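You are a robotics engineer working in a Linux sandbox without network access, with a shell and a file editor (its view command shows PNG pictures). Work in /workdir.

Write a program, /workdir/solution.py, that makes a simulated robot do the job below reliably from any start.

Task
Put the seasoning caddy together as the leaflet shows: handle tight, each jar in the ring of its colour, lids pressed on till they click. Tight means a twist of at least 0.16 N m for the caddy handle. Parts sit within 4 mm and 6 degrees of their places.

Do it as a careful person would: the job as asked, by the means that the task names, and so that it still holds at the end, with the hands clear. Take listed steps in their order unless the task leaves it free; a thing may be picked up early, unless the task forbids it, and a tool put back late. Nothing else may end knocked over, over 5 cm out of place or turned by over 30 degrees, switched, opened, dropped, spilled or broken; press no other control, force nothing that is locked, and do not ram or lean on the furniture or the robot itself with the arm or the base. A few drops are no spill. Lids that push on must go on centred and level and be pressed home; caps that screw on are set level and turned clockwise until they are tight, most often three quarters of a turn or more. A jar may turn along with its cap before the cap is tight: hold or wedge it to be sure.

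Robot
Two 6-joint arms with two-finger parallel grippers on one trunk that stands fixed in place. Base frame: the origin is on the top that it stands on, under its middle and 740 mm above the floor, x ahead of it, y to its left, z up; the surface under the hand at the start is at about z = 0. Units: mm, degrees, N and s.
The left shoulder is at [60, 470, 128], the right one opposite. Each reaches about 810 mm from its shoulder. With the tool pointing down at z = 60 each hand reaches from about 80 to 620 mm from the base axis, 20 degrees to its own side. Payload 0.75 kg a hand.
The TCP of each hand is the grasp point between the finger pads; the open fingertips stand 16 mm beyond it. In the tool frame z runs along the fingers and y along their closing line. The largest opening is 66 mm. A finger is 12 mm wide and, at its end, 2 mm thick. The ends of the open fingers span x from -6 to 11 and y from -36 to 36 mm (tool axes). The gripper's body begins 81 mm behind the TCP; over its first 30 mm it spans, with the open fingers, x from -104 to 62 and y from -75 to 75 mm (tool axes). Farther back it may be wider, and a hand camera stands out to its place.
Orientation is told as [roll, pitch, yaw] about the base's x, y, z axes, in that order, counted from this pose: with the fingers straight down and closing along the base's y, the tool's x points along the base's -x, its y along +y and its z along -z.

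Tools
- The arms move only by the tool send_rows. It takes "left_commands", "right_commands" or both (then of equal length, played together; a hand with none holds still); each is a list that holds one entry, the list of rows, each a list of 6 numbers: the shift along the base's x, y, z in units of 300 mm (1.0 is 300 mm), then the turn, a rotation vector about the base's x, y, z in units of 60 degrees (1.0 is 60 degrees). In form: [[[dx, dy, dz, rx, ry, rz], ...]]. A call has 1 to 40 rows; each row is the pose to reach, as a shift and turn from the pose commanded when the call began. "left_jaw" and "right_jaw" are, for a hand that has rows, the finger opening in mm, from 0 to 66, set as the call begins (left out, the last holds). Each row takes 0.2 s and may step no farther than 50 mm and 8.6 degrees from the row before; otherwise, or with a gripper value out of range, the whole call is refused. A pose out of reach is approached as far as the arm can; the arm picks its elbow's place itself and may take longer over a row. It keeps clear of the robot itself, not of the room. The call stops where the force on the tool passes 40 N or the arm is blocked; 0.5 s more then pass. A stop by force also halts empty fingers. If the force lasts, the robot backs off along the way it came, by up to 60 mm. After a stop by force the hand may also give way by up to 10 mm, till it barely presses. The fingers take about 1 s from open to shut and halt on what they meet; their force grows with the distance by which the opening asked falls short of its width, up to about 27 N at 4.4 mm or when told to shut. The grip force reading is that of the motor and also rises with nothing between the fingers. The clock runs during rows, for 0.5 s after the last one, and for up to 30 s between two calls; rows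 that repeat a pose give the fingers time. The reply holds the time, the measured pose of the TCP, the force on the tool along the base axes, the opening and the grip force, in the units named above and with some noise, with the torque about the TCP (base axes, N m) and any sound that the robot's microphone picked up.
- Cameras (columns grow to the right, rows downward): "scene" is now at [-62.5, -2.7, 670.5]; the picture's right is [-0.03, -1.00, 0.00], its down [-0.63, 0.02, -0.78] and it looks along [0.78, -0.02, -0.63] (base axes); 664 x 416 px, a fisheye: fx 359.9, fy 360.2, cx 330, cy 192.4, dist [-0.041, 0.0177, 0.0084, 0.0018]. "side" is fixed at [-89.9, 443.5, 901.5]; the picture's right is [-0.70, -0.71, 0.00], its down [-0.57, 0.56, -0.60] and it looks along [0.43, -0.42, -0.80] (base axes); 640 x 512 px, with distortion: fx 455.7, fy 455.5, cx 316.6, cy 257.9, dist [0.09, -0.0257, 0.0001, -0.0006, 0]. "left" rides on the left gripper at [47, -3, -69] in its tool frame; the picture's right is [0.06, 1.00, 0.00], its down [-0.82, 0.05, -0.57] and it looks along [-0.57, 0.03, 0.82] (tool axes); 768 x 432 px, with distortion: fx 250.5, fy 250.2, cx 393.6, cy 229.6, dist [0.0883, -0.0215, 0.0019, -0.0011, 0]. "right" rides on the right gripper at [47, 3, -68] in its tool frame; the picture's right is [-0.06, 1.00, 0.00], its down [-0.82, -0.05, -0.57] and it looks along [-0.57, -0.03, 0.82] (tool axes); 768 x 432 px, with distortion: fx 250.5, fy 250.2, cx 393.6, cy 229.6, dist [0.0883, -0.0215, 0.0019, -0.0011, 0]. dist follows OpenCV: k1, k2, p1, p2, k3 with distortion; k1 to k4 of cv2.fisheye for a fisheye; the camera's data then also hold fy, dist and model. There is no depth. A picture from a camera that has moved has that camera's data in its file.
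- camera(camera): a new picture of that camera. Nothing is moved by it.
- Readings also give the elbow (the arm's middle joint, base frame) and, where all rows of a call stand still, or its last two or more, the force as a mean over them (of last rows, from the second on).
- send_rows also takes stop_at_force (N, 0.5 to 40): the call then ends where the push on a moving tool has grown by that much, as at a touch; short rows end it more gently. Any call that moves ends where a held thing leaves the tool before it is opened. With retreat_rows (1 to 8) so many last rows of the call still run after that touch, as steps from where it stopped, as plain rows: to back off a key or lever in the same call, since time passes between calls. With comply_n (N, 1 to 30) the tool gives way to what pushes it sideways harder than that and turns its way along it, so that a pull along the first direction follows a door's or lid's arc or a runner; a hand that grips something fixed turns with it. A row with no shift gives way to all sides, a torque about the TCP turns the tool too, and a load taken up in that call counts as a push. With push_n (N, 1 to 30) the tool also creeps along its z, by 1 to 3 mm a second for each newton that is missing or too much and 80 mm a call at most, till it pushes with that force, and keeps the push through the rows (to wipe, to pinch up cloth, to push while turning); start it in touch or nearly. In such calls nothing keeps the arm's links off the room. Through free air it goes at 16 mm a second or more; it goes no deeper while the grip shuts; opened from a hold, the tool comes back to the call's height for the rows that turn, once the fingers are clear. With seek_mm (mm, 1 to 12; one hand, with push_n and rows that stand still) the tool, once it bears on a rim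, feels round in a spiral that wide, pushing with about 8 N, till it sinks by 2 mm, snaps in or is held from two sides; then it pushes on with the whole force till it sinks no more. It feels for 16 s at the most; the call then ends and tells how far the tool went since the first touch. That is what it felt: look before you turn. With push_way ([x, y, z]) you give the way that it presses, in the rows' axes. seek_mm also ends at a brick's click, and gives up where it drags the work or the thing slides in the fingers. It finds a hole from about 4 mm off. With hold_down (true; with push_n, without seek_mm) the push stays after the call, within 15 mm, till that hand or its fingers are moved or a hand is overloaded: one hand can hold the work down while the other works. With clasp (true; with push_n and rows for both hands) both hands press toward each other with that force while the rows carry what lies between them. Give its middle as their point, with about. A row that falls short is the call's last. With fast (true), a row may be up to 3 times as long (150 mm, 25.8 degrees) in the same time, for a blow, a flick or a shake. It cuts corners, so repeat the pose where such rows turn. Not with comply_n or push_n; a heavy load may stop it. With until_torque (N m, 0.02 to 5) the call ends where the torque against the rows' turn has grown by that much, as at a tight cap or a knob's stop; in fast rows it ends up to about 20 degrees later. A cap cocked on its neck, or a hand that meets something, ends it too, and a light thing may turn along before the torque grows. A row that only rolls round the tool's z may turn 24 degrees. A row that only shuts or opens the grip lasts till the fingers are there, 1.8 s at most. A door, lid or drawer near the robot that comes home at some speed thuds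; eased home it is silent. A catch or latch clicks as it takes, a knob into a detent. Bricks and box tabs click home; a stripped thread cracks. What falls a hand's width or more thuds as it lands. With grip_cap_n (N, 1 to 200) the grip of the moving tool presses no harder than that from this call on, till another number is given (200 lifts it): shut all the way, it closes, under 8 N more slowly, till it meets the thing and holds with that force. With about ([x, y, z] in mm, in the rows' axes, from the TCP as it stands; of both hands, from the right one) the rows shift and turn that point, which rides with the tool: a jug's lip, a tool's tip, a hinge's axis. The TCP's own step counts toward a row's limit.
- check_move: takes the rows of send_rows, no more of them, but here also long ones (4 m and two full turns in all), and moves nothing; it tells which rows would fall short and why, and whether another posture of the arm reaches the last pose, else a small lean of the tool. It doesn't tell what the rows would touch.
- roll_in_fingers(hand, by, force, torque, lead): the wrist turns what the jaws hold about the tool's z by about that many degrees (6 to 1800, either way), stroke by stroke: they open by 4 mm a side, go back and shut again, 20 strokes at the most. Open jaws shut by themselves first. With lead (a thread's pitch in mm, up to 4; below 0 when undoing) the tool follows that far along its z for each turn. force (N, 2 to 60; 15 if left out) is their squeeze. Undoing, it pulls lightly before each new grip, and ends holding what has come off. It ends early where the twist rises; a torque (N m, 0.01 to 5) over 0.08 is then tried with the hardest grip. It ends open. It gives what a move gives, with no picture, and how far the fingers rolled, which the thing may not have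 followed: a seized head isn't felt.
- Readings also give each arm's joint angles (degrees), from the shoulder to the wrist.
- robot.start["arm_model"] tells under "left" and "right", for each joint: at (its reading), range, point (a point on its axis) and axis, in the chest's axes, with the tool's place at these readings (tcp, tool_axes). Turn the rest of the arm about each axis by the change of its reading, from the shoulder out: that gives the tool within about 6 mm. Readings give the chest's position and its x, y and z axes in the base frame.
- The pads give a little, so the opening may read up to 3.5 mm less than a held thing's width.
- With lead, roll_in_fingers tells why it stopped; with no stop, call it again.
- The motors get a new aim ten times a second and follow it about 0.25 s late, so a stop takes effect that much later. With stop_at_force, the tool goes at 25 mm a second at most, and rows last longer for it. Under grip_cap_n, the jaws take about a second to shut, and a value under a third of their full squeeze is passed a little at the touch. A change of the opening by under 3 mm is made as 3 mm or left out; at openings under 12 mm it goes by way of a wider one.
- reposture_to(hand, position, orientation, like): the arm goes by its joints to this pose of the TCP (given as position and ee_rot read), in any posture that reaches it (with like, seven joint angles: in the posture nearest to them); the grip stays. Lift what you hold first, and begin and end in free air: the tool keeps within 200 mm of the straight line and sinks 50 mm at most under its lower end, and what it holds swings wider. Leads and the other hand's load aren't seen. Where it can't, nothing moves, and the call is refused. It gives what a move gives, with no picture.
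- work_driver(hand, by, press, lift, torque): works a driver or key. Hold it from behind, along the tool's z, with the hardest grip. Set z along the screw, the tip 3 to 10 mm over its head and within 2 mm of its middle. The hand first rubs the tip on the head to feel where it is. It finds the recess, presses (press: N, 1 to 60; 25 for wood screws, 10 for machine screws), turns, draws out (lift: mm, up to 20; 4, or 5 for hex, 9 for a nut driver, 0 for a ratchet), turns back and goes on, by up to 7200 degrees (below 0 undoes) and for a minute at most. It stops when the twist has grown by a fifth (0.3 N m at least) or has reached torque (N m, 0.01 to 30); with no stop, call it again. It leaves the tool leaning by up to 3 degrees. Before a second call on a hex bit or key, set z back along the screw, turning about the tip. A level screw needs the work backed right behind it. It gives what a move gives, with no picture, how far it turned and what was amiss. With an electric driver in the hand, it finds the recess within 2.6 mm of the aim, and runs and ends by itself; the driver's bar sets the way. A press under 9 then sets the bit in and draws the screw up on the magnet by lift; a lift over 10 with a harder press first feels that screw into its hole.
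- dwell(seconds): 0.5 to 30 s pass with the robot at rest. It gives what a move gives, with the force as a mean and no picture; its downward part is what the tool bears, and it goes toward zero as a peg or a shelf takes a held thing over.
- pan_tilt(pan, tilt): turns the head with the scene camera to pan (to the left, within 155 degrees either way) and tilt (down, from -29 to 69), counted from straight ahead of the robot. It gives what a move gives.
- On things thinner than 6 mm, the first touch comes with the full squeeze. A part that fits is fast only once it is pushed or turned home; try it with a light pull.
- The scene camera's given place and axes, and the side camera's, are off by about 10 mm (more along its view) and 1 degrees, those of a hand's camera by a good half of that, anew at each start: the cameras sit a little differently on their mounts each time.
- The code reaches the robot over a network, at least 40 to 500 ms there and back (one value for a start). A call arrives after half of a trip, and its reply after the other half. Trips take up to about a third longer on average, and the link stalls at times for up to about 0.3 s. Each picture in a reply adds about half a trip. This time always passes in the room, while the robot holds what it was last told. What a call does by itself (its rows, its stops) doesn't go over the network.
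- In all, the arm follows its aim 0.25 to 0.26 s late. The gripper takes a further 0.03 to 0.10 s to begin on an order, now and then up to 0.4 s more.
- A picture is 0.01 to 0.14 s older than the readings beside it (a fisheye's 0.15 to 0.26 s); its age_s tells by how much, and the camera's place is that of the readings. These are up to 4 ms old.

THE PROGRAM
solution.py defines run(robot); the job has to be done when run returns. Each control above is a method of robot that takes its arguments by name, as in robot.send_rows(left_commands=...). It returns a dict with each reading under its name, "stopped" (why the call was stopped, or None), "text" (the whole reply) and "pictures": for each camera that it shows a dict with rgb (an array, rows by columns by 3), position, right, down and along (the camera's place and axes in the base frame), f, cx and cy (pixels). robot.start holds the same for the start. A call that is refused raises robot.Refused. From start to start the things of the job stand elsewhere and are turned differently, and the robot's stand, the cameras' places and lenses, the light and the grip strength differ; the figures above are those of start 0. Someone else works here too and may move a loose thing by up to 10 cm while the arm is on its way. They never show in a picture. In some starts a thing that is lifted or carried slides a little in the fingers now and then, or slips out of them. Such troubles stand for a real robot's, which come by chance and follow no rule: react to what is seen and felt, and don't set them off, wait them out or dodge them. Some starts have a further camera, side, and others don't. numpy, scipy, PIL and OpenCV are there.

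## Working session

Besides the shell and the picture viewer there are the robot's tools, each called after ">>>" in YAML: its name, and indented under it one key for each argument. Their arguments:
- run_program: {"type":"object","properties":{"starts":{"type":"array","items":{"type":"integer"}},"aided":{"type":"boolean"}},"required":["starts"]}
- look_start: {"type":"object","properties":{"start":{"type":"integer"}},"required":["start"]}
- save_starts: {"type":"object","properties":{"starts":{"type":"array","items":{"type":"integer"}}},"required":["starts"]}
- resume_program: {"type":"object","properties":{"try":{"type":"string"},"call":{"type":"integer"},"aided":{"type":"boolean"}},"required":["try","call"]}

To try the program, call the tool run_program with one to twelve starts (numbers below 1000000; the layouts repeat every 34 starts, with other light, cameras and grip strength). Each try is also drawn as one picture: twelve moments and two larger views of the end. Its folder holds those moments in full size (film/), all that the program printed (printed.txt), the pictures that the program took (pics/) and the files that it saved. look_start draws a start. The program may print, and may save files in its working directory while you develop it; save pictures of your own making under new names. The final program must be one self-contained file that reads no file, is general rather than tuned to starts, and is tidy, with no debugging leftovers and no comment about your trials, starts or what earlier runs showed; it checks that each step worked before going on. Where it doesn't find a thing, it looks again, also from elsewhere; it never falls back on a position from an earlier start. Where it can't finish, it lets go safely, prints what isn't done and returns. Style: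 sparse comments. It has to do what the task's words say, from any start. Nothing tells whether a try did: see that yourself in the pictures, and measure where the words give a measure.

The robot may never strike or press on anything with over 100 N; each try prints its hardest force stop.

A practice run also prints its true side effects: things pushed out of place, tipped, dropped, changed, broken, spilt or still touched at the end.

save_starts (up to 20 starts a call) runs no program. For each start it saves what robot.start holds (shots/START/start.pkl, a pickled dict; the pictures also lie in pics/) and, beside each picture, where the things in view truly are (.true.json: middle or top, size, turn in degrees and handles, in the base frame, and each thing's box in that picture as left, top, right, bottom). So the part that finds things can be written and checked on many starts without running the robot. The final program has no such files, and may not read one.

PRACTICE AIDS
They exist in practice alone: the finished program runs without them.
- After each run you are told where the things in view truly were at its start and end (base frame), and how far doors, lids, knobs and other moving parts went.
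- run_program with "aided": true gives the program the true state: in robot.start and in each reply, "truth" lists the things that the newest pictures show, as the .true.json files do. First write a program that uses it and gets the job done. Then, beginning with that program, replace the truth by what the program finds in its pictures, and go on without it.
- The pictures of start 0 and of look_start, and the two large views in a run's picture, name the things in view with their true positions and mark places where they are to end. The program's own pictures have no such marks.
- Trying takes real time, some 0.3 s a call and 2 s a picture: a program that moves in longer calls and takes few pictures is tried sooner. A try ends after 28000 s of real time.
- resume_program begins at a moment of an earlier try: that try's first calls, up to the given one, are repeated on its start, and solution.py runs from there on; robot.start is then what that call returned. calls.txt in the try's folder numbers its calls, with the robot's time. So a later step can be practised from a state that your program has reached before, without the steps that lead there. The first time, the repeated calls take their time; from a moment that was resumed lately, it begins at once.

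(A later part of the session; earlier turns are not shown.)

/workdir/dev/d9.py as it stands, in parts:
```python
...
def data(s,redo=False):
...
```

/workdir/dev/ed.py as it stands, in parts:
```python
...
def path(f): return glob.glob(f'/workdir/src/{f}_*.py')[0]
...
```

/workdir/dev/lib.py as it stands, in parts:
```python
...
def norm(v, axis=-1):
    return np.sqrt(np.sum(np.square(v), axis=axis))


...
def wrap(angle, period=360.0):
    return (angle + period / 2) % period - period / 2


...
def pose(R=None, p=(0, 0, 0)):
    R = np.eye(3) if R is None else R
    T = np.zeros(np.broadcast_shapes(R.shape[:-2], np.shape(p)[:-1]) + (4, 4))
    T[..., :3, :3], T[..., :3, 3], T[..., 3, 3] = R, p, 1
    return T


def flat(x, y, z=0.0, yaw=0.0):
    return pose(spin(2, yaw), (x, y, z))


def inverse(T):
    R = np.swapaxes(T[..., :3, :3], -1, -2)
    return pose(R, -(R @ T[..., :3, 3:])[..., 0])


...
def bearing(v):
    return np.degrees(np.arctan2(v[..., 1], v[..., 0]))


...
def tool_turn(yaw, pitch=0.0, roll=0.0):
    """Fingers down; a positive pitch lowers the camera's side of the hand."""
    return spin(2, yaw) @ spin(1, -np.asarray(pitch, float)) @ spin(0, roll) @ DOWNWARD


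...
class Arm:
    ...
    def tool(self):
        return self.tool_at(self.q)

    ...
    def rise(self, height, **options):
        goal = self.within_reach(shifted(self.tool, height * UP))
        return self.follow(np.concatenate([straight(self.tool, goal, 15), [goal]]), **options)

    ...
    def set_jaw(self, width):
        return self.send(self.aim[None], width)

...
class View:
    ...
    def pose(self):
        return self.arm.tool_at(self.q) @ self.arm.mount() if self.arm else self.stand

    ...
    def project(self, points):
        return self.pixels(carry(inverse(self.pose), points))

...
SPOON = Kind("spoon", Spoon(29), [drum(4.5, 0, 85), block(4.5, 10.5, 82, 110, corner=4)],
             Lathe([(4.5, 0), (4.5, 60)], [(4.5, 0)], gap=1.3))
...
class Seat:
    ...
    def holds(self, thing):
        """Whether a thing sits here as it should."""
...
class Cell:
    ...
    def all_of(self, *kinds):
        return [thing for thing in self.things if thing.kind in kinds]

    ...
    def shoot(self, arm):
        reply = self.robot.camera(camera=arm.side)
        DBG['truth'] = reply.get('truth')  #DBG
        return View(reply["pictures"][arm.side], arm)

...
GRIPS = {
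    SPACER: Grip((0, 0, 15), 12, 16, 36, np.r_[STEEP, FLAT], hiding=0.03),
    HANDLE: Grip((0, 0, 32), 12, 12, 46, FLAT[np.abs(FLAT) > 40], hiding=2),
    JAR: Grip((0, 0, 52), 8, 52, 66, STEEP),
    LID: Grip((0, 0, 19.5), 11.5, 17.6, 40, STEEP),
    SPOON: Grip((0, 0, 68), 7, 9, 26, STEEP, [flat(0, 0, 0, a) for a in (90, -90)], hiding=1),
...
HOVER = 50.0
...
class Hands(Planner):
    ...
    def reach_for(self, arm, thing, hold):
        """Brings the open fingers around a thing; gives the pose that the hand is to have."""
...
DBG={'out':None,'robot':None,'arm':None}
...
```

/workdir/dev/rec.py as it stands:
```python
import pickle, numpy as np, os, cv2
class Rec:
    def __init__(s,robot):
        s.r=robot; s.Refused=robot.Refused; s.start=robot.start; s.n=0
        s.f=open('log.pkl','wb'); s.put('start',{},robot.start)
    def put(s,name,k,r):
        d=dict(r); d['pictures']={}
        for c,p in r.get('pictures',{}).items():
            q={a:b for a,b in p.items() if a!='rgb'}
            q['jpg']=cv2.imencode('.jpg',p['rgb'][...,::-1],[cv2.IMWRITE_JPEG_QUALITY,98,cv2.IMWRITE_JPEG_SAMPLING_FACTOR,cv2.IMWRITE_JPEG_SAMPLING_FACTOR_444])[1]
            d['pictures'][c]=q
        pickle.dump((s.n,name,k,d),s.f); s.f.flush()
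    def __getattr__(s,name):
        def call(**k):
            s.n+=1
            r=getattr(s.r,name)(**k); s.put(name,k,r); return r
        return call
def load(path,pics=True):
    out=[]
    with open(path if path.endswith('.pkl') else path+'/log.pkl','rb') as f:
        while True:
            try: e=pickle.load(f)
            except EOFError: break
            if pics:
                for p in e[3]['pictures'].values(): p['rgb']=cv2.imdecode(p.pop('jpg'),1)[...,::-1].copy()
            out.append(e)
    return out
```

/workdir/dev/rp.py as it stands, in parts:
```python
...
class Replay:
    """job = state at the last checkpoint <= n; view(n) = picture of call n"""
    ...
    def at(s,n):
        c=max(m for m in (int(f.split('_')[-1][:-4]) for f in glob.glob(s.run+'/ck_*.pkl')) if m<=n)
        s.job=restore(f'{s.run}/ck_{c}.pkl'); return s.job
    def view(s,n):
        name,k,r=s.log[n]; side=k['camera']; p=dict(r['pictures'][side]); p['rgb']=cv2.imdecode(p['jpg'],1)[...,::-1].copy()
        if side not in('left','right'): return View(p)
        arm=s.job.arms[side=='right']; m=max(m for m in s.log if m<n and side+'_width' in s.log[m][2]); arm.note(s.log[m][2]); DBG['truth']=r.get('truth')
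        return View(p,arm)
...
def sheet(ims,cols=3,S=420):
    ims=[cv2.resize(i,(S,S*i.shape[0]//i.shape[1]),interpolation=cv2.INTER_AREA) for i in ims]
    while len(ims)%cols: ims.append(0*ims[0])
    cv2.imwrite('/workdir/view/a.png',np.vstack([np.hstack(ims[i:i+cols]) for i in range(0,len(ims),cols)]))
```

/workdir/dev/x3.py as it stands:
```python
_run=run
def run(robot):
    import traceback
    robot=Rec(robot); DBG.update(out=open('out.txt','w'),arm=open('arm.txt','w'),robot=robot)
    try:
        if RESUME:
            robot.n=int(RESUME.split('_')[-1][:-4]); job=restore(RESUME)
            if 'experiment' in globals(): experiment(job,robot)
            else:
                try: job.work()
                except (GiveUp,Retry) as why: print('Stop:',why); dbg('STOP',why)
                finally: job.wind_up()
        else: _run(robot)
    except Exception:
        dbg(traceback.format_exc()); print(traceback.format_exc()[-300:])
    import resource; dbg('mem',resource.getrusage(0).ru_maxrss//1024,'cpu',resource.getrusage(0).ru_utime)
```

```bash
cd /workdir && cat src/k_job.py; cat build.py
```

```text
# ---------------------------------------------------------------- the job

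TIGHT = 0.18  # N m, with a margin


class Job(Hands):
    def __init__(self, robot):
        super().__init__(robot)
        self.twist, self.grudges = 0.0, {kind: np.zeros((2, len(grip.holds))) for kind, grip in GRIPS.items()}
        self.kept = {}  #DBG

    def insist(self, step, tries):
        """Repeats a step till it tells that it is through, and mends what goes wrong."""
        trouble, faults = None, 0
        for _ in range(tries):
            try:
                if trouble:
                    self.recover(trouble.doubted)
                trouble = None
                checkpoint(self)  #DBG
                if step():
                    return
            except Retry as why:
                dbg('RETRY', why)  #DBG
                trouble, faults = why, faults + 1
                if faults > 7:
                    break
        raise GiveUp(trouble or "too many tries")

    def fill(self, kind, seats):
        """Moves one thing of this kind toward its seat; tells whether all seats are filled."""
        self.find_all(kind)
        for thing in self.all_of(kind):
            if thing.seat in seats and not thing.seat.thing and thing.seat.holds(thing):
                thing.seat.thing, thing.done = thing, True
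                dbg('DONE', thing.name, apart(thing.pose, thing.seat.pose)[:3], self.arms[0].clock, self.arms[1].clock)  #DBG
        if all(seat.thing for seat in seats):
            return True
        thing, seat = self.next_pair(kind, [seat for seat in seats if not seat.thing])
        if kind is not LID and seat.holds(thing):
            thing.seat = seat
        else:
            self.move(*self.plan(thing, seat))
        return False

    def move(self, thing, side, choice, seat):
        """Takes a thing and puts it on a seat. A hold that fails is the less liked from then on."""
        arm, hold = self.arms[side], GRIPS[thing.kind].holds[choice]
        if thing is self.plate and seat.on:
            self.travel(arm, shifted(seat.pose @ hold, 60 * UP), 66)
            self.check_caddy(self.shoot(arm))
        try:
            self.take(arm, thing, hold)
            self.put(arm, seat)
        except Retry:
            self.grudges[thing.kind][side] += 1 + 4 * (np.arange(len(GRIPS[thing.kind].holds)) == choice)
            raise

    def next_pair(self, kind, seats):
        """The seat that is hardest to fill, and the handiest thing for it."""
        things = [thing for thing in self.all_of(kind) if not thing.done]
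        takes = [self.take_costs(thing) for thing in things]
        pairs = []
        for seat in seats:
            puts, occupant = self.put_costs(kind, seat, things), self.occupant(kind, seat)
            options = [(min((take + puts).min(), 14 + take.min() + puts.min(), 999), i) for i, take in enumerate(takes)
                       if seat.colour in (None, things[i].colour) and occupant in (None, things[i])]
            if options:
                cost, i = min(options)
                pairs.append((cost if cost < 999 else -1, things[i], seat))
        if not pairs:
            raise Retry("a " + kind.name + " is missing")
        return max(pairs, key=lambda pair: pair[0])[1:]

    def set_down(self, arm):
        """Puts the load on one of the handiest spare places."""
        thing = arm.load
        seats = self.spare_seats(thing, [arm.shoulder])
        costs = [self.costs(arm, thing.kind, seat.pose, [thing], inverse(arm.grip)[None]).min() + 50 * (seat.on in (self.base, self.plate))
                 for seat in seats]
        for seat in [seats[i] for i in np.argsort(costs) if np.isfinite(costs[i])][:3]:
            try:
                return self.put(arm, seat)
            except Retry:
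                if not arm.load:
                    raise
        raise Retry("there is no room to set down the " + thing.name)

    def lay_down(self, arm):
        """Lowers a load where it is, till it bears, and lets go of it."""
        idle = arm.force[2]
        while arm.load:
            arm.sink(6)
            if arm.force[2] > idle + 8 or self.room(arm, arm.tool[None], self.balls(arm, arm.width))[0] < -8:
                arm.load = None
                self.free_hand(arm)

    def free_hand(self, arm):
        if arm.load:
            self.set_down(arm)
        elif not arm.parked:
            arm.relax()
            arm.set_jaw(max(arm.width, 20) + 10)
            arm.rise(40)

    def recover(self, doubted):
        for arm in self.arms:
            self.free_hand(arm)
        if doubted in (self.plate, self.base):
            self.find_large(doubted)
        elif doubted in self.things:
            self.find_again(doubted)

    def tighten(self):
        """Screws the handle down stroke by stroke, bearing on it so that the base stays; tells whether it is tight."""
        handle, hold = self.all_of(HANDLE)[0], pose(DOWNWARD, 86 * UP)
        arm = min(self.arms, key=lambda arm: self.costs(arm, HANDLE, handle.pose, [handle], hold[None]).min())
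        self.reach_for(arm, handle, hold)
        arm.roll_to(-164)
        friction = np.mean([arm.roll_to(angle) for angle in range(-159, -143, 3)])
        for stroke in range(9):
            self.shut(arm, handle, 27.5)
            arm.sink(1.5)
            twist = 0.0
            while arm.meant[5] < 136 and twist < 0.5 * TIGHT:
                if arm.roll_to(arm.meant[5] + 16) - friction > 0.6 * TIGHT:
                    twist = np.mean([arm.roll_to(arm.meant[5] + 2) for _ in range(6)][1:]) - friction
                    dbg('  twist', stroke, arm.q[5], friction, twist, arm.force)  #DBG
            arm.set_jaw(46)
            arm.sink(-0.8)
            self.twist = max(self.twist, twist)
            self.check_caddy(self.shoot(arm))
            if self.twist >= TIGHT:
                break
            arm.roll_to(-144)
        arm.rise(HOVER)
        handle.pose = self.base.pose @ flat(0, 0, PLATE_TOP)
        return self.twist >= TIGHT

    def steps(self):
        """The leaflet's steps: a kind of thing and its seats."""
        yield SPACER, [Seat(self.base, flat(*pin, BOARD_TOP), 36) for pin in PINS]
        yield PLATE, [Seat(self.base, flat(0, 0, PLATE_TOP), 10, 1.2)]
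        yield HANDLE, [Seat(self.base, flat(0, 0, PLATE_TOP + 4), 8, 1.3)]
        yield JAR, [Seat(self.plate, flat(*ring, -WELL), WELL, 1.5, colour) for colour, ring in self.rings.items()]
        yield LID, [Seat(jar, flat(0, 0, 63), 3.5) for jar in self.all_of(JAR)]
        yield SPOON, [Seat(self.plate, flat(*hole, -WELL, bearing(hole)), WELL, 1.0) for hole in SPOON_HOLES]

    def work(self):
        for kind, seats in self.steps():
            seats = self.kept.setdefault(kind, seats)  #DBG
            if kind is SPOON:
                self.spoon_seats = self.spoon_seats[:4] + seats
            self.insist(lambda: self.fill(kind, seats), 8 + 4 * len(seats))
            if kind is HANDLE:
                if self.twist >= TIGHT: continue  #DBG
                self.insist(self.tighten, 3)

    def wind_up(self):
        """Frees the hands, takes them out of the way and tells what isn't done."""
        for step, arm in itertools.product((self.free_hand, self.lay_down, self.park), self.arms):
            try:
                step(arm)
            except Retry as why:
                print(f"The {arm.side} hand: {why}")
        for kind in (SPACER, PLATE, HANDLE, JAR, LID, SPOON):
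            short = max(self.LOOSE.count(kind), 1) - sum(thing.done for thing in self.all_of(kind))
            if short:
                print(f"Not done: {short} x {kind.name}")
        if self.twist < TIGHT:
            print("Not done: the handle isn't tight")


def run(robot):
    job = Job(robot)
    try:
        job.take_stock()
        job.work()
    except (GiveUp, Retry) as why:
        print("Can't go on:", why)
    finally:
        job.wind_up()
# build.py final | build.py dbg [runs/X/ck_N.pkl [dev/experiment.py]]
import glob,sys,re
src=''.join(open(f).read() for f in sorted(glob.glob('/workdir/src/[a-z]_*.py')))
dbg=open('/workdir/dev/dbg.py').read()
open('/workdir/dev/lib.py','w').write(src+'\n'+dbg)
if len(sys.argv)>1:
    if sys.argv[1]=='final': src=''.join(l for l in src.splitlines(True) if not l.rstrip().endswith('#DBG'))
    else:
        src+='\n'+dbg+'\nimport sys; sys.path.insert(0,"/workdir/dev")\nfrom rec import Rec\nRESUME=%r\n'%('/workdir/'+sys.argv[2] if len(sys.argv)>2 and sys.argv[2]!='-' else None)
        src+=open('/workdir/dev/x3.py').read()+(open(sys.argv[3]).read() if len(sys.argv)>3 else '')
    compile(src,'solution.py','exec')
    open('/workdir/solution.py','w').write(src.rstrip()+'\n')
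```

```bash
cd /workdir && cat dev/rp.py dev/dbg.py dev/x3.py dev/b.sh; ls runs | tail -30; df -h . | tail -1
```

```text
import sys,glob; sys.path.insert(0,'/workdir/dev')
from lib import *
import lib
from rec import load
class _R: pass
class Replay:
    """job = state at the last checkpoint <= n; view(n) = picture of call n"""
    def __init__(s,run,n=10**9):
        s.run=run if '/' in run else 'runs/'+run; DBG['robot']=_R()
        s.log={m:(name,k,r) for m,name,k,r in load(s.run,False)}
        s.at(n)
    def at(s,n):
        c=max(m for m in (int(f.split('_')[-1][:-4]) for f in glob.glob(s.run+'/ck_*.pkl')) if m<=n)
        s.job=restore(f'{s.run}/ck_{c}.pkl'); return s.job
    def view(s,n):
        name,k,r=s.log[n]; side=k['camera']; p=dict(r['pictures'][side]); p['rgb']=cv2.imdecode(p['jpg'],1)[...,::-1].copy()
        if side not in('left','right'): return View(p)
        arm=s.job.arms[side=='right']; m=max(m for m in s.log if m<n and side+'_width' in s.log[m][2]); arm.note(s.log[m][2]); DBG['truth']=r.get('truth')
        return View(p,arm)
    def shots(s,a=0,b=10**9): return [n for n,(name,k,r) in s.log.items() if name=='camera' and a<=n<=b]
def sheet(ims,cols=3,S=420):
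    ims=[cv2.resize(i,(S,S*i.shape[0]//i.shape[1]),interpolation=cv2.INTER_AREA) for i in ims]
    while len(ims)%cols: ims.append(0*ims[0])
    cv2.imwrite('/workdir/view/a.png',np.vstack([np.hstack(ims[i:i+cols]) for i in range(0,len(ims),cols)]))
import pickle
DBG={'out':None,'robot':None,'arm':None}
def _fmt(x):
    if isinstance(x,(np.ndarray,)): return '['+' '.join(f'{v:.1f}'.rstrip('0').rstrip('.').replace('-0','0') if abs(v)<.05 else (f'{v:.1f}' if abs(v)<100 else f'{v:.0f}') for v in x.ravel().astype(float))+']'
    if isinstance(x,(float,np.floating)): return f'{x:.2f}'
    return str(x)
def dbg(*a,to='out'):
    if DBG.get(to): print(getattr(DBG['robot'],'n',''),*map(_fmt,a),file=DBG[to],flush=True)
def overlay(view,items,size=None,zoom=2,gamma=.8):
    im=(255*(view.picture['rgb'][...,::-1]/255.)**gamma).astype(np.uint8); U=[]
    for shape,M in items:
        T=inverse(view.pose)@M; P,_=shape.edges(inverse(T)[:3,3]); U.append(view.pixels(carry(T,P)))
    if size=='auto':
        u=np.clip(U[0],0,im.shape[1::-1]) if len(U[0]) else np.array([[384,216.]]); size=max(np.ptp(u,axis=0).max()*1.3,160); zoom=420/size; o=(u.min(0)+u.max(0))/2-size/2
    elif size: o=(U[0].min(0)+U[0].max(0))/2-size/2
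    else: o=np.zeros(2)
    W=(int(size*zoom+.5),)*2 if size else (int(im.shape[1]*zoom),int(im.shape[0]*zoom))
    im=cv2.warpAffine(im,np.array([[zoom,0,-o[0]*zoom],[0,zoom,-o[1]*zoom]]),W,flags=cv2.INTER_CUBIC)
    for u in U:
        for p,s in zip(u,view.sees(u)): cv2.circle(im,tuple(((p-o)*zoom*16).astype(int).tolist()),14,(255,255,0) if s else (0,0,255),-1,cv2.LINE_AA,4)
    return im
def show(view,tag,*items):
    if DBG['out'] and DBG['robot']:
        im=overlay(view,items,'auto'); s=f"{DBG['robot'].n} {tag}"
        cv2.putText(im,s,(3,14),0,.5,(0,0,0),3); cv2.putText(im,s,(3,14),0,.5,(0,255,255),1)
        cv2.imwrite(f"ov_{DBG['robot'].n:04d}_{tag}.jpg",im)
class _P(pickle.Pickler):
    def persistent_id(s,o):
        if o is DBG['robot']: return 'robot'
        if isinstance(o,Kind): return 'K'+[k for k,v in globals().items() if v is o][0]
        if isinstance(o,type) and globals().get(o.__name__) is o: return 'K'+o.__name__
class _U(pickle.Unpickler):
    def persistent_load(s,i): return DBG['robot'] if i=='robot' else globals()[i[1:]]
def checkpoint(job):
    if DBG['out'] and hasattr(DBG['robot'],'f'):
        with open(f"ck_{DBG['robot'].n}.pkl",'wb') as f: _P(f).dump(job)
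def restore(path):
    return _U(open(path,'rb')).load()
TNAME={'base':'caddy base','plate':'holder plate','spacer':'spacer','handle':'handle','jar':' jar','lid':'lid','spoon':'spoon'}
def versus(kind,M):
    t=DBG.get('truth')
    if not t: return ''
    t=t['things'] if isinstance(t,dict) else t
    c=carry(M,[0,0,(kind.low[2]+kind.high[2])/2]); t=[x for x in t if x['name'].endswith(TNAME[kind.name])]
    if not t: return 'T?'
    x=min(t,key=lambda x:norm(c-x['centre']))
    return 'T'+_fmt(c-x['centre'])+f" tilt {lean_of(M):.0f}/{x['tilt']}"+(f" yaw {wrap(yaw_of(M)-x['yaw'],90):.1f}" if kind.name in('base','plate','spoon') else '')
_run=run
def run(robot):
    import traceback
    robot=Rec(robot); DBG.update(out=open('out.txt','w'),arm=open('arm.txt','w'),robot=robot)
    try:
        if RESUME:
            robot.n=int(RESUME.split('_')[-1][:-4]); job=restore(RESUME)
            if 'experiment' in globals(): experiment(job,robot)
            else:
                try: job.work()
                except (GiveUp,Retry) as why: print('Stop:',why); dbg('STOP',why)
                finally: job.wind_up()
        else: _run(robot)
    except Exception:
        dbg(traceback.format_exc()); print(traceback.format_exc()[-300:])
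    import resource; dbg('mem',resource.getrusage(0).ru_maxrss//1024,'cpu',resource.getrusage(0).ru_utime)
#!/bin/bash
# b.sh run [from [to]]: brief log: plans, retries, number of probes
awk -v a=${2:-0} -v b=${3:-99999} '($1+0>=a && $1+0<=b) || $1 !~ /^[0-9]/' runs/$1/out.txt | sed 's/\.0\b//g; s/  */ /g' | awk '
/ plan /{ if(l) print l, "probes", p; l=$0; gsub(/ hold| cost|plan /,"",l); p=0; next}
/ probe /{p++; next}
/RETRY|STOP|Error|find_large| twist /{ if(l) print l, "probes", p; l=""; p=0; print "   " $0}
END{ if(l) print l, "probes", p}' | cut -c1-${W:-130}
016_start5
017_start5
018_start5
019_start5
020_start5
021_start5
022_start5
023_start5
024_start0
024_start1
024_start12
024_start3
024_start5
024_start8
025_start0
025_start1
025_start12
025_start2
025_start3
025_start31
025_start4
025_start8
026_start1
026_start11
026_start2
026_start20
026_start3
026_start31
026_start4
026_start8
/dev/vda        252G  4.8G   77G   6% /
```

```bash
cd /workdir && grep -n -i "spoon\|probe\|load\|RETRY" runs/026_start20/out.txt | awk -F: '$1>0' | tail -90 | cut -c1-190
```

```text
19:73 seated spoon 0.46 [0.5 1.2 0 1.5 -1.0 -1.7]
20:73 seated spoon 0.61 [1.1 1.5 1.7 0.9 -0.8 1.0]
21:73 seated spoon 0.55 [-0.9 -0.1 1.2 0.2 0.2 0.1]
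22:73 seated spoon 0.54 [-0.3 -0.4 1.2 0 -0.4 0.2]
40:82   load 14.40 0.80 57 [0.5 0.2 -0.4 -0.1 -0.4 0.4] 0.80 57 [0.5 0.2 -0.3 -0.1 -0.3 0.4]  T[0 -2.5 -0.3] tilt 0/0
48:88    probe [0 0] [1.3 -0.9 -2.3]
59:99    probe [-0.5 0.5] [0.1 0.1 -36.8]
67:113   load 14.70 0.85 57 [0.4 0.2 0.2 -0.1 -0.2 0.2] 0.61 58 [-2.2 0.4 6.4 -0.2 3.5 0]  T[0.4 -0.6 -0.4] tilt 1/1
81:125    probe [0 0] [0.7 -0.4 -36.4]
89:139   load 14.40 0.90 67 [-0.5 0.4 2.0 0 3.1 0.4] 0.92 68 [-0.7 0.4 2.3 -0.1 3.4 0.6]  T[0.8 -3.4 -0.6] tilt 3/1
101:149    probe [0 0] [-1.9 -1.1 -37.0]
108:162   load 14.70 0.86 70 [0.4 0.3 -0.3 0 1.4 1.0] 0.86 70 [0.4 0.3 -0.3 0 1.5 1.0]  T[2.4 -1.0 0.5] tilt 88/91
112:165    probe [0 0] [-1.7 -0.5 -0.1]
119:179   load 14.70 0.69 68 [0.7 0.2 -0.4 0 -2.3 0.5] 0.92 68 [0.2 0.4 1.6 0 2.9 0.4]  T[1.5 -0.6 0.6] tilt 2/0
130:188    probe [0 0] [-0.8 0.2 -35.9]
138:203   load 28.80 0.25 276 [0 0.1 -0.4 0.2 0.3 0.2] 0.80 296 [0.3 0.2 0.2 0 5.0 0.3] alt T[0.6 -1.8 -0.2] tilt 5/5 yaw -0.3
148:212    probe [0 0] [0.9 0.6 -10.4]
157:227   load 10.80 0.86 61 [0.5 0.3 -1.9 0 1.2 0.1] 0.83 60 [0.5 0.3 -2.2 0 1.8 0.1]  T[1.4 -1.0 -0.3] tilt 2/2
166:234    probe [0 0] [0.6 0.1 -8.5]
182:393   load 51.00 0.25 115 [-0.2 -0.5 1.4 -0.4 -0.2 -0.5] 0.26 114 [-1.7 -0.5 4.5 1.9 -2.2 2.7]  T[-2.3 -1.3 -4.1] tilt 0/1
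191:400    probe [0 0] [-3.4 1.2 -6.6]
197:406    probe [0 0] [-1.7 0.7 -7.4]
198:409   load 50.70 0.22 119 [0 0 0.4 -0.4 2.3 -0.4] 0.36 125 [3.0 0.9 -1.4 0 8.2 0.9] alt T[1.4 -1.9 -2.7] tilt 8/8
210:419    probe [0 0] [-0.8 -0.6 -34.0]
220:435   load 51.90 0.44 125 [-0.2 0.4 -0.5 0.1 0.2 0] 0.18 121 [-4.9 0.1 8.4 -0.1 -10.8 -0.3]  T[1.6 -2.1 1.0] tilt 0/0
231:444    probe [0 0] [-0.5 -0.5 -30.4]
238:457   load 51.60 0.56 122 [0.9 0.6 0.5 0 0.4 -0.1] 0.57 122 [0.9 0.6 0.5 0 0.4 0.1]  T[0.6 -1.0 1.1] tilt 1/1
251:468    probe [0 0] [-0.5 0.7 -32.3]
259:482   load 51.60 0.47 124 [0.6 0.2 -1.1 -0.3 -0.5 0] 0.30 131 [-0.8 -0.1 0.5 -0.5 12.3 0.8]  T[0.9 -2.6 1.2] tilt 1/1
269:490    probe [0 0] [1.5 0.2 -31.0]
277:504   load 17.10 0.43 93 [0.6 0.3 -1.2 0 0.9 0.2] 0.52 93 [0.1 0.5 -0.7 -0.3 1.1 0.5]  T[117 249 93.2] tilt 1/0
286:511    probe [0 0] [1.0 1.4 -3.1]
295:527   load 17.40 0.48 85 [0.5 0.3 0 -0.1 -1.7 0.1] 0.58 79 [1.3 0.4 2.8 0.2 -8.2 0.4]  T[0.8 -2.7 1.6] tilt 2/1
302:532    probe [0 0] [0.6 -0.1 -3.9]
309:546   load 17.40 0.67 87 [0.1 0 -1.0 0.2 0.5 0] 0.45 78 [1.4 0.2 1.8 0 -7.5 0.1]  T[-90.5 73.7 33.7] tilt 1/0
316:551    probe [0 0] [-0.9 0 -3.1]
324:566   load 17.10 0.76 78 [0.7 0 -0.7 -0.7 -0.8 -0.8] 0.76 78 [0.8 0 -0.7 -0.7 -0.8 -0.9]  T[-85.4 -8.1 29.0] tilt 1/0
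330:570    probe [0 0] [0.5 0.1 -3.4]
333:575 plan spoon [407 -219 66.2] 0.36 right hold 3 cost 0.37 0.00 0.00 to [282 46.3 18.2] 0.00 True
334:577   spot spoon 0.44 [0.1 1.5 0 0.8 0.2 -0.1] T[-1.0 -1.7 1.2] tilt 1/0 yaw -0.2
337:585   load 7.80 0.57 24 [0 0.1 -0.1 -0.2 -0.3 -0.2] 0.60 23 [0.5 -0.5 -0.5 -0.5 -0.6 -0.7]  T[1.9 -1.7 2.7] tilt 0/1 yaw -0.1
349:595    probe [0 0] [-0.1 -0.1 -31.2]
350:599   spot spoon 0.51 [3.2 -0.8 0 0.1 -0.3 -8.1] T[5.4 -2.9 -0.1] tilt 0/0 yaw 13.7
351:599 DONE spoon [3.2 -0.8 0] 435.00 971.90
352:599 plan spoon [406 -289 66.2] 0.22 right hold 4 cost 0.00 0.00 0.00 to [295 -102 17.9] 0.00 True
353:602   spot spoon 0.36 [0.7 1.7 0 0.8 -0.4 0.3] T[-1.3 -1.3 1.1] tilt 1/0 yaw -0.9
356:609   load 8.10 0.38 34 [0.3 0 0 0.4 1.1 0] 0.31 33 [0.5 -0.3 -0.3 0.1 -1.5 0.1]  T[-1.5 -2.1 1.1] tilt 1/1 yaw 32.9
363:614    probe [0 0] [0.2 0.8 0.5]
368:619    probe [0 -0.5] [0 0.3 1.1]
369:622   load 8.10 0.46 36 [0.4 -0.1 0 0.3 1.1 0] 0.43 32 [0.5 -0.6 -0.3 0 -2.7 0.1]  T[-2.2 -2.1 0.6] tilt 1/2 yaw 32.9
374:625    probe [0 0] [0.6 -1.2 0.6]
378:629    probe [0 0.5] [0.3 0.3 0.3]
382:633    probe [-1.0 0] [-0.9 -0.1 0.9]
389:640    probe [0 1.5] [-0.8 2.6 0.2]
390:643   load 7.80 0.44 36 [0.1 0.1 0.2 0.1 0.7 -0.1] 0.37 32 [0.6 -0.2 -0.4 -0.1 -3.9 -0.1]  T[-1.7 -1.5 0.5] tilt 1/2 yaw 32.0
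396:647    probe [1.5 0.5] [2.0 0.3 0.5]
403:654    probe [-1.0 -1.5] [-1.5 -1.2 -0.3]
410:661    probe [0.5 1.5] [1.3 1.7 -0.3]
417:668    probe [-1.5 1.0] [-0.6 0.9 0.2]
418:671   load 8.10 0.39 36 [0.4 0 0.1 -0.6 0.4 0.3] 0.47 31 [3.2 0.4 -0.1 0 -5.2 -0.2]  T[-2.6 -2.2 -0.6] tilt 1/1 yaw 28.6
424:675    probe [0 -2.0] [1.0 -1.7 -0.6]
434:685    probe [-2.5 0.5] [-2.3 0.5 -32.6]
435:689   spot spoon 0.30 [-0.2 1.6 0 0.7 -0.4 -0.7] T[-0.8 -1.4 0.6] tilt 1/0 yaw 28.1
436:689 DONE spoon [-0.2 1.6 0] 435.00 1095.10
437:689 plan spoon [407 -358 66.7] 1.23 right hold 13 cost 0.01 0.01 0.00 to [215 -33.8 18.6] 0.00 True
438:691   spot spoon 0.55 [-1.8 0.2 0 0.5 0.7 -1.2] T[-2.1 -1.8 1.7] tilt 1/0 yaw -1.5
441:698   load 7.80 0.57 34 [0.7 -0.4 -0.2 -0.6 1.3 0.3] 0.57 34 [1.4 -0.3 -1.3 -0.6 0.9 -0.1]  T[1.3 -0.7 0.9] tilt 1/1 yaw -1.1
453:708    probe [0 0] [0.9 0.1 -31.9]
454:712   spot spoon 0.57 [-0.1 -1.3 0 -0.7 -0.1 -4.0] T[-0.1 -2.1 0.5] tilt 1/0 yaw -5.3
455:712 DONE spoon [-0.1 -1.3 0] 435.00 1129.00
456:712 plan spoon [406 -429 65.0] 1.81 right hold 4 cost 0.02 0.02 0.00 to [362 -21.1 18.4] 0.00 True
457:714   spot spoon 0.41 [-1.2 0 0 0.1 0.6 1.0] T[-2.7 -2.3 0] tilt 2/0 yaw -1.0
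460:721   load 8.10 0.32 35 [0.2 0.3 0.1 -0.1 0.5 -0.1] 0.52 32 [-0.4 0.8 0 0.7 -1.7 0.1] alt T[0.6 -1.9 -0.7] tilt 1/2 yaw -23.4
472:731    probe [0 0] [0.1 0 -32.6]
473:735   spot spoon 0.36 [-1.0 -1.4 0 -0.9 0.2 1.3] T[0.3 -3.1 0.3] tilt 1/0 yaw -22.9
474:735 DONE spoon [-1.0 -1.4 0] 435.00 1167.50
```

```bash
cd /workdir && for r in runs/024_* runs/025_* runs/026_*; do echo $r; awk '/plan spoon/{on=1} on&&/ plan /{printf "\n  %s %s h%s:", $1,$7,$9} on&&/ load /{printf " L%s/%s(%s)", $3,$NF,$(NF-2)} on&&/ probe /{printf "."} on&&/spot spoon/{printf " s%s",$NF} on&&/RETRY/{printf " R"}' $r/out.txt | head -12; echo; done 2>&1 | cut -c1-200
```

```text
runs/024_start0

runs/024_start1

runs/024_start12

runs/024_start3

  612 0.99 hhold: s-0.0 L6.40/-1.7(1/2). s-1.1
  635 0.94 hhold: s-0.9 L6.80/-1.1(1/1). s-2.1
  660 1.15 hhold: s-0.8 L6.80/-0.8(2/1). s-0.1
  683 1.12 hhold: s-0.0 L6.40/-0.1(2/1). s-0.4
  705 0.71 hhold: s-0.7 L6.40/-0.1(1/0).. s-1.3
  731 1.32 hhold: s-3.0 L6.80/-1.5(0/2).. s0.1
  758 1.67 hhold: s-5.5 L6.40/-0.6(4/5).. s-1.1
  787 0.20 hhold: s-1.0 L6.80/0.3(1/1).... s-3.9 R
  833 1.10 hhold: s-2.1 L6.80/-1.7(2/1).... L6.80/-0.7(1/2).... L6.80/-3.3(1/2).... L6.80/-4.3(2/2).... R L6.80/-7.5(1/1).... L6.80/-6.0(1/1).... L6.40/-5.3(1/1).... L6.40/-5.2(1/1).... R L6.40/-5.3(1
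runs/024_start5

  576 0.27 hhold: s-0.1 L6.40/0.2(2/1).. s-3.3
  609 1.79 hhold: s-0.6 L6.70/-0.7(0/1). s-2.3
  632 1.88 hhold: s-0.4 L6.70/-1.4(1/0). s-3.5
  658 1.38 hhold: s-0.2 L6.40/-1.5(1/1)... s-4.3
runs/024_start8

runs/025_start0

  597 0.24 hhold: s-25.3 L6.40/-0.4(1/2). s2.7
  619 0.59 hhold: s0.1 L6.60/-0.0(0/0). s0.7
  644 0.21 hhold: s-1.3 L6.70/1.0(1/1). s0.2
  669 0.81 hhold: s0.1 L6.30/0.5(0/1). s0.1
  692 1.28 hhold: s-0.1 L6.70/1.5(1/1). s-0.2
runs/025_start1

  611 1.12 hhold: s-0.9 L6.70/0.1(1/1). s0.4
  634 1.26 hhold: s-1.8 L6.30/-4.9(1/1). s-6.1
  659 1.50 hhold: s-1.0 L6.50/-1.4(0/0). s-1.5
  684 1.48 hhold: s-1.3 L6.50/-2.0(1/2).... L6.50/-1.0(7/13) R L6.50/-1.2(0/6) R R
  747 3.82 hhold: s40.2 R
  768 0.49 hhold: s32.4 R R
  898 0.53 hhold: s37.0 R R
runs/025_start12

  604 1.22 hhold: s-1.1 L6.40/-0.9(2/2). s0.5
  630 1.29 hhold: s0.8 L6.40/1.7(1/1). s1.3
  654 1.40 hhold: s0.1 L6.70/0.4(2/2). s-1.6
  679 1.22 hhold: s0.2 L6.70/-1.1(1/1). s-2.0
runs/025_start2

runs/025_start3

  572 0.07 hhold: s-0.4 L6.40/0.2(7/3).... L6.40/-0.5(1/9).... L6.40/-1.8(3/12).... R L6.40/-2.2(3/17).... L6.40/-1.8(14/25).... L6.40/-0.6(17/29). R R
  867 0.35 hhold: s0.4 L6.80/-1.8(1/1) R L6.80/-1.7(1/0). s0.5 R R R R
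runs/025_start31

runs/025_start4

runs/025_start8

runs/026_start1

  609 1.28 hhold: s-0.9 L8.00/-1.0(2/1). s0.8
  632 0.87 hhold: s-0.9 L8.00/-1.5(1/2). s-1.3
  655 1.32 hhold: s-1.0 L8.00/-1.1(0/0). s-0.5
  679 1.14 hhold: s-0.4 L8.00/-0.6(1/2). s0.9
runs/026_start11

  845 0.75 hhold: s0.9 L8.10/1.5(1/1). s0.7
  868 0.51 hhold: s0.7 L8.10/0.8(4/0).. L8.10/-0.1(9/7). s0.2
  912 1.41 hhold: s0.2 L8.10/-14.1(1/2). s-12.8
  934 1.37 hhold: s0.4 L8.10/0.0(0/1). s0.8
runs/026_start2

  834 0.35 hhold: s-1.7 L8.10/-1.2(6/0).. L8.10/0.6(5/4). s-3.4
  872 0.80 hhold: s0.3 L8.10/0.7(1/1). s0.2
  893 0.99 hhold: s-3.4 L8.10/-3.8(1/1). s-0.3
  918 1.40 hhold: s0.5 L8.10/1.0(5/1). s3.4
runs/026_start20

  575 0.36 hhold: s-0.2 L7.80/-0.1(0/1). s13.7
  599 0.22 hhold: s-0.9 L8.10/32.9(1/1).. L8.10/32.9(1/2).... L7.80/32.0(1/2).... L8.10/28.6(1/1).. s28.1
  689 1.23 hhold: s-1.5 L7.80/-1.1(1/1). s-5.3
  712 1.81 hhold: s-1.0 L8.10/-23.4(1/2). s-22.9
runs/026_start3

  526 0.15 hhold: s-0.7 L8.00/-1.5(0/1).. s-0.5
  555 0.69 hhold: s0.0 L8.00/-0.9(5/0).. L8.00/-0.3(6/6). s-0.0
  591 0.83 hhold: s-1.0 L8.00/-0.7(0/1). s-1.0
  615 0.19 hhold: s-0.9 L8.00/-0.3(1/1). s0.2
  636 0.49 hhold: s-0.6 L8.00/19.2(3/2). s14.8
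runs/026_start31

  582 0.27 hhold: s0.0 L7.90/-0.2(2/0). s2.7
  607 0.24 hhold: s0.4 L7.90/-0.0(1/2). s2.3
  631 1.53 hhold: s1.2 L7.90/1.5(1/1). s0.4
  653 1.99 hhold: s0.9 L7.90/0.8(1/1). s0.1
runs/026_start4

  679 0.48 hhold: s-2.1 L7.90/-2.8(2/1). s0.2
  703 1.03 hhold: s-1.0 L7.90/-1.6(0/1). s-0.8
  728 1.32 hhold: s-0.3 L7.90/-0.9(2/1).. s-0.5
  759 0.59 hhold: s-1.4 L7.90/-1.1(1/1). s-0.5
  782 1.05 hhold: s17.4 L7.90/17.0(2/1). s17.8
runs/026_start8

  647 0.50 hhold: s-1.4 L8.00/-1.9(3/1). s0.1
  673 0.41 hhold: s0.1 L8.00/0.6(4/2). s-1.0
  698 1.47 hhold: s-1.0 L8.00/-1.4(2/1).. L8.00/-1.6(0/2)... s-0.1
  755 1.04 hhold: s-0.2 L8.00/-0.1(2/1). s1.1
  780 1.26 hhold: s-0.6 L8.00/-0.6(2/2). s0.8
  806 1.36 hhold: s-0.9. s0.5
  830 1.77 hhold: s0.4.. s-1.3
  862 2.08 hhold: s-0.9.............. R..................................... s-1.2
  1226 0.68 hhold: s-0.1. s-1.0
  1248 0.60 hhold: s-0.3. s-1.2
  1273 2.01 hhold: s-1.2. s-1.2
```

```bash
cd /workdir && cat dev/t72.py | head -60; cat dev/mix.py; diff <(grep -n SPOON src_bak_025/j_hands.py) <(grep -n SPOON src/j_hands.py)
```

```text
import sys,time,re; sys.path.insert(0,'/workdir/dev')
from rp import *
STICK=Lathe([(4.5,0),(4.5,70)],[(4.5,0)],gap=1.3)
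ims=[]
for run in ('024_start5','024_start3','025_start0','025_start1','025_start3','025_start12'):
    L=[]; cur=None
    for l in open(f'runs/{run}/out.txt'):
        m=re.match(r'(\d+) plan (\w+).* (left|right) hold (\d+)',l)
        if m: cur=(int(m[1]),m[3],int(m[4])) if m[2]=='spoon' else None; k=0
        elif cur and re.match(r'\d+ +load',l) and k<2: L.append((int(l.split()[0]),)+cur); k+=1
    R=Replay(run)
    for n,c,side,h in L[:6]:
        job=R.at(c); view=R.view(n); arm=view.arm; tool=arm.tool
        hold=GRIPS[SPOON].holds[h]; M=tool@inverse(hold); frame=tool@flat(*GRIPS[SPOON].pad)
        tips=frame@pose(spin(1,np.arange(-16,17,1)))@inverse(frame)@M
        sc,S=search(STICK,tips,[view],np.arange(-3,3.1,.5)[:,None]*tool[:3,1],1.2)
        f=Fit(STICK,S,[view],[0.7,1,0.7,2,3,1],(3,2,1.5),frame)
        d=twist(inverse(frame)@f.pose@inverse(M)@frame)
        im=overlay(view,[(STICK,f.pose)],110,2.0); cv2.putText(im,f'{run[2:]} {n} h{h}',(2,12),0,.4,(0,255,255)); cv2.putText(im,f'{sc:.2f} {f.share:.2f} {d[4]:.1f}',(2,212),0,.45,(0,255,255)); ims.append(im)
print(len(ims)); sheet(ims,7,200)
import sys,cv2,glob,numpy as np
ims=[]
for a in sys.argv[1:]:
    r,ns=a.split(':')
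    for n in ns.split(','):
        tag=''.join(c for c in n if c.isalpha()); n=int(''.join(c for c in n if c.isdigit()))
        ims+=[cv2.imread(f) for f in sorted(glob.glob(f'/workdir/runs/{r}/ov_{n:04d}_{tag}*'))]
ims=[cv2.resize(i,(330,330),interpolation=cv2.INTER_AREA) for i in ims]
while len(ims)%4: ims.append(0*ims[0])
cv2.imwrite('/workdir/view/a.png',np.vstack([np.hstack(ims[i:i+4]) for i in range(0,len(ims),4)]))
1,6c1,10
< 20:    SPOON: Grip((0, 0, 85), 8, 9, 30, STEEP, [flat(0, 0, 0, a) for a in (90, -90)]),
< 29:    if kind in (PLATE, SPOON) or not 3 < lean_of(M) < 177:
< 92:        if kind is SPOON:
< 148:        for other in self.all_of(JAR, LID, HANDLE, SPOON):
< 151:        least, score = 0.12 if thing.kind is SPOON else 0.25, -1
< 155:            score, M = examine(thing.kind, [thing.pose], [view], 4 if thing.kind is SPOON else 10)
---
> 21:    SPOON: Grip((0, 0, 68), 7, 9, 26, STEEP, [flat(0, 0, 0, a) for a in (90, -90)], hiding=1),
> 30:    if kind in (PLATE, SPOON) or not 3 < lean_of(M) < 177:
> 94:        if kind is SPOON:
> 150:        for other in self.all_of(JAR, LID, HANDLE, SPOON):
> 153:        least, score = 0.12 if thing.kind is SPOON else 0.25, -1
> 157:            score, M = examine(thing.kind, [thing.pose], [view], 4 if thing.kind is SPOON else 10)
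> 206:        slides = grid(12, 1)[:, [0, 2, 1]] if kind is not SPOON else np.outer(np.arange(-3, 3.1, 0.5), [0, 1, 0])
> 207:        slid = search(kind.held, tips, [view], slides @ tool[:3, :3].T, 2.0 if kind is not SPOON else 1.2)[1]
> 209:        found = fits[int(fits[1].share * fits[1].count > (1.05 if kind is SPOON else 1.25 if doubt else 1.5) * fits[0].share * fits[0].count)].pose
> 260:            if thing.kind is SPOON and 1.5 < abs(miss[2] - seat.entry) < 10:
```

```bash
cd /workdir && ls runs/026_start20/ck_5* && cat > dev/e15.py <<'EOF'
def experiment(job, robot):
    arm = job.arms[1]
    spoons = sorted(job.all_of(SPOON), key=lambda t: -t.pose[1, 3])
    def true_yaw(thing):
        job.shoot(arm)
        t = DBG['truth']; t = t['things'] if isinstance(t, dict) else t
        x = min((x for x in t if x['name'].endswith('spoon')), key=lambda x: norm(thing.middle - x['centre']))
        return x['yaw'], x['tilt']
    for i, z in enumerate((75, 79, 82, 85, 88, 91, 84, 87)):
        thing = spoons[i % 4]
        off = 14 if i < 4 else -14
        hold = flat(0, 0, 0, 90 + off) @ pose(tool_turn(0, 0), (0, 0, z - 7)) @ flat(-3, 0, -7)
        T = job.reach_for(arm, thing, hold)
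        a = true_yaw(thing)
        arm.set_jaw(0)
        arm.set_jaw(0)
        b = true_yaw(thing); w = arm.width
        arm.set_jaw(26)
        arm.rise(HOVER)
        c = true_yaw(thing)
        thing.pose = thing.pose @ flat(0, 0, 0, wrap(c[0] - a[0], 90))
        print(z, off, 'w', w, a, b, c, 'hand yaw', round(float(bearing(T[:3, 1])), 1))
EOF
python3 build.py dbg runs/026_start20/ck_575.pkl dev/e15.py
```

```text
runs/026_start20/ck_518.pkl
runs/026_start20/ck_537.pkl
runs/026_start20/ck_556.pkl
runs/026_start20/ck_575.pkl
runs/026_start20/ck_599.pkl
```

>>> resume_program:
  try: "026_start20"
  call: 575
  aided: true

```text
start 20: the program ran to its end; ended at 1033 s after 98 calls; force stops 0; side effects: none; picture: runs/027_start20/film.png
truly, at the start (base frame, mm): caddy base middle [287.0, -27.0, 31.0], turned -85.0 degrees; brass spacer middle [181.0, 311.0, 8.0], turned -90.0 degrees; brass spacer middle [478.0, 226.0, 13.0], turned 24.0 degrees; brass spacer middle [185.0, 119.0, 8.0], turned -75.0 degrees; brass spacer middle [498.0, 343.0, 13.0], turned 55.0 degrees; jar holder plate middle [325.0, 210.0, 23.0], turned -90.0 degrees; chilli flake jar middle [459.0, -215.0, 38.0], turned -180.0 degrees; seasoning spoon middle [408.0, -217.0, 65.0], turned -90.0 degrees; sugar jar middle [296.0, -278.0, 43.0], turned 110.0 degrees; seasoning spoon middle [408.0, -287.0, 65.0], turned -90.0 degrees; peanut jar middle [329.0, -363.0, 43.0], turned -90.0 degrees; seasoning spoon middle [409.0, -357.0, 65.0], turned -90.0 degrees; green chilli jar middle [516.0, -442.0, 33.0], turned 144.0 degrees; seasoning spoon middle [409.0, -427.0, 65.0], turned -90.0 degrees; caddy handle middle [95.0, 211.0, 12.0], turned -179.0 degrees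; jar lid middle [211.0, -234.0, 23.0], turned 33.0 degrees
truly, at the end (base frame, mm): caddy base middle [287.0, -26.0, 31.0], turned -85.0 degrees; brass spacer middle [200.0, 46.0, 31.0], turned -139.0 degrees; brass spacer middle [215.0, -113.0, 31.0], turned -27.0 degrees; brass spacer middle [359.0, 61.0, 31.0], turned -112.0 degrees; brass spacer middle [375.0, -99.0, 31.0], turned -16.0 degrees; jar holder plate middle [288.0, -26.0, 37.0], turned -85.0 degrees; chilli flake jar middle [241.0, 12.0, 51.0], turned -158.0 degrees; seasoning spoon middle [407.0, -217.0, 65.0], turned -91.0 degrees; sugar jar middle [249.0, -71.0, 51.0], turned 10.0 degrees; seasoning spoon middle [408.0, -287.0, 65.0], turned -94.0 degrees; peanut jar middle [326.0, 20.0, 51.0], turned -26.0 degrees; seasoning spoon middle [409.0, -357.0, 65.0], turned -90.0 degrees; green chilli jar middle [335.0, -64.0, 51.0], turned -122.0 degrees; seasoning spoon middle [409.0, -427.0, 65.0], turned -89.0 degrees; caddy handle middle [287.0, -26.0, 97.0], turned 34.0 degrees; jar lid middle [335.0, -64.0, 91.0], turned 68.0 degrees
75 14 w 8.1 (-90.0, 0) (-90.0, 0) (-90.0, 0) hand yaw 12.6
79 14 w 7.8 (-90.0, 0) (-90.0, 0) (-90.0, 1) hand yaw 14.3
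82 14 w 7.8 (-90.0, 0) (-90.0, 0) (-90.0, 0) hand yaw 18.4
85 14 w 7.8 (-90.0, 0) (-90.0, 1) (-90.0, 0) hand yaw 15.6
88 -14 w 7.2 (-90.0, 0) (-91.0, 1) (-91.0, 1) hand yaw -15.2
91 -14 w 7.5 (-90.0, 0) (-94.0, 1) (-94.0, 3) hand yaw -13.9
84 -14 w 8.1 (-90.0, 0) (-90.0, 1) (-90.0, 1) hand yaw -8.4
87 -14 w 8.1 (-90.0, 0) (-89.0, 1) (-89.0, 1) hand yaw -13.8
```

```bash
cd /workdir && cat > dev/t77.py <<'EOF'
import sys,time,re,pickle; sys.path.insert(0,'/workdir/dev')
from rp import *
ims=[]; data=[]
for run in sorted(glob.glob('runs/026_*')):
    L=[]; cur=None
    for l in open(f'{run}/out.txt'):
        m=re.match(r'(\d+) plan (\w+).* (left|right) hold (\d+)',l)
        if m: cur=(int(m[1]),m[3],int(m[4])) if m[2]=='spoon' else None; k=0
        elif cur and re.match(r'\d+ +load',l) and k<1: L.append((int(l.split()[0]),)+cur); k+=1
    R=Replay(run)
    for n,c,side,h in L[:5]:
        job=R.at(c); view=R.view(n); arm=view.arm; tool=arm.tool
        hold=GRIPS[SPOON].holds[h]; M=tool@inverse(hold)
        data.append((run,n,c,h))
        uv=view.project(M[:3,3]); x,y=uv.round().astype(int)
        im=view.picture['rgb'][y-35:y+45,x-30:x+30,::-1]
        im=cv2.resize(im,None,fx=2.7,fy=2.7,interpolation=cv2.INTER_CUBIC)
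        cv2.putText(im,f'{run[14:]} {n} h{h}',(2,12),0,.4,(0,255,255)); ims.append(im)
pickle.dump(data,open('dev/spoon_loads.pkl','wb'))
print(len(ims)); sheet(ims,8,162)
EOF
python3 build.py; python3 dev/t77.py
```

```text
35
```

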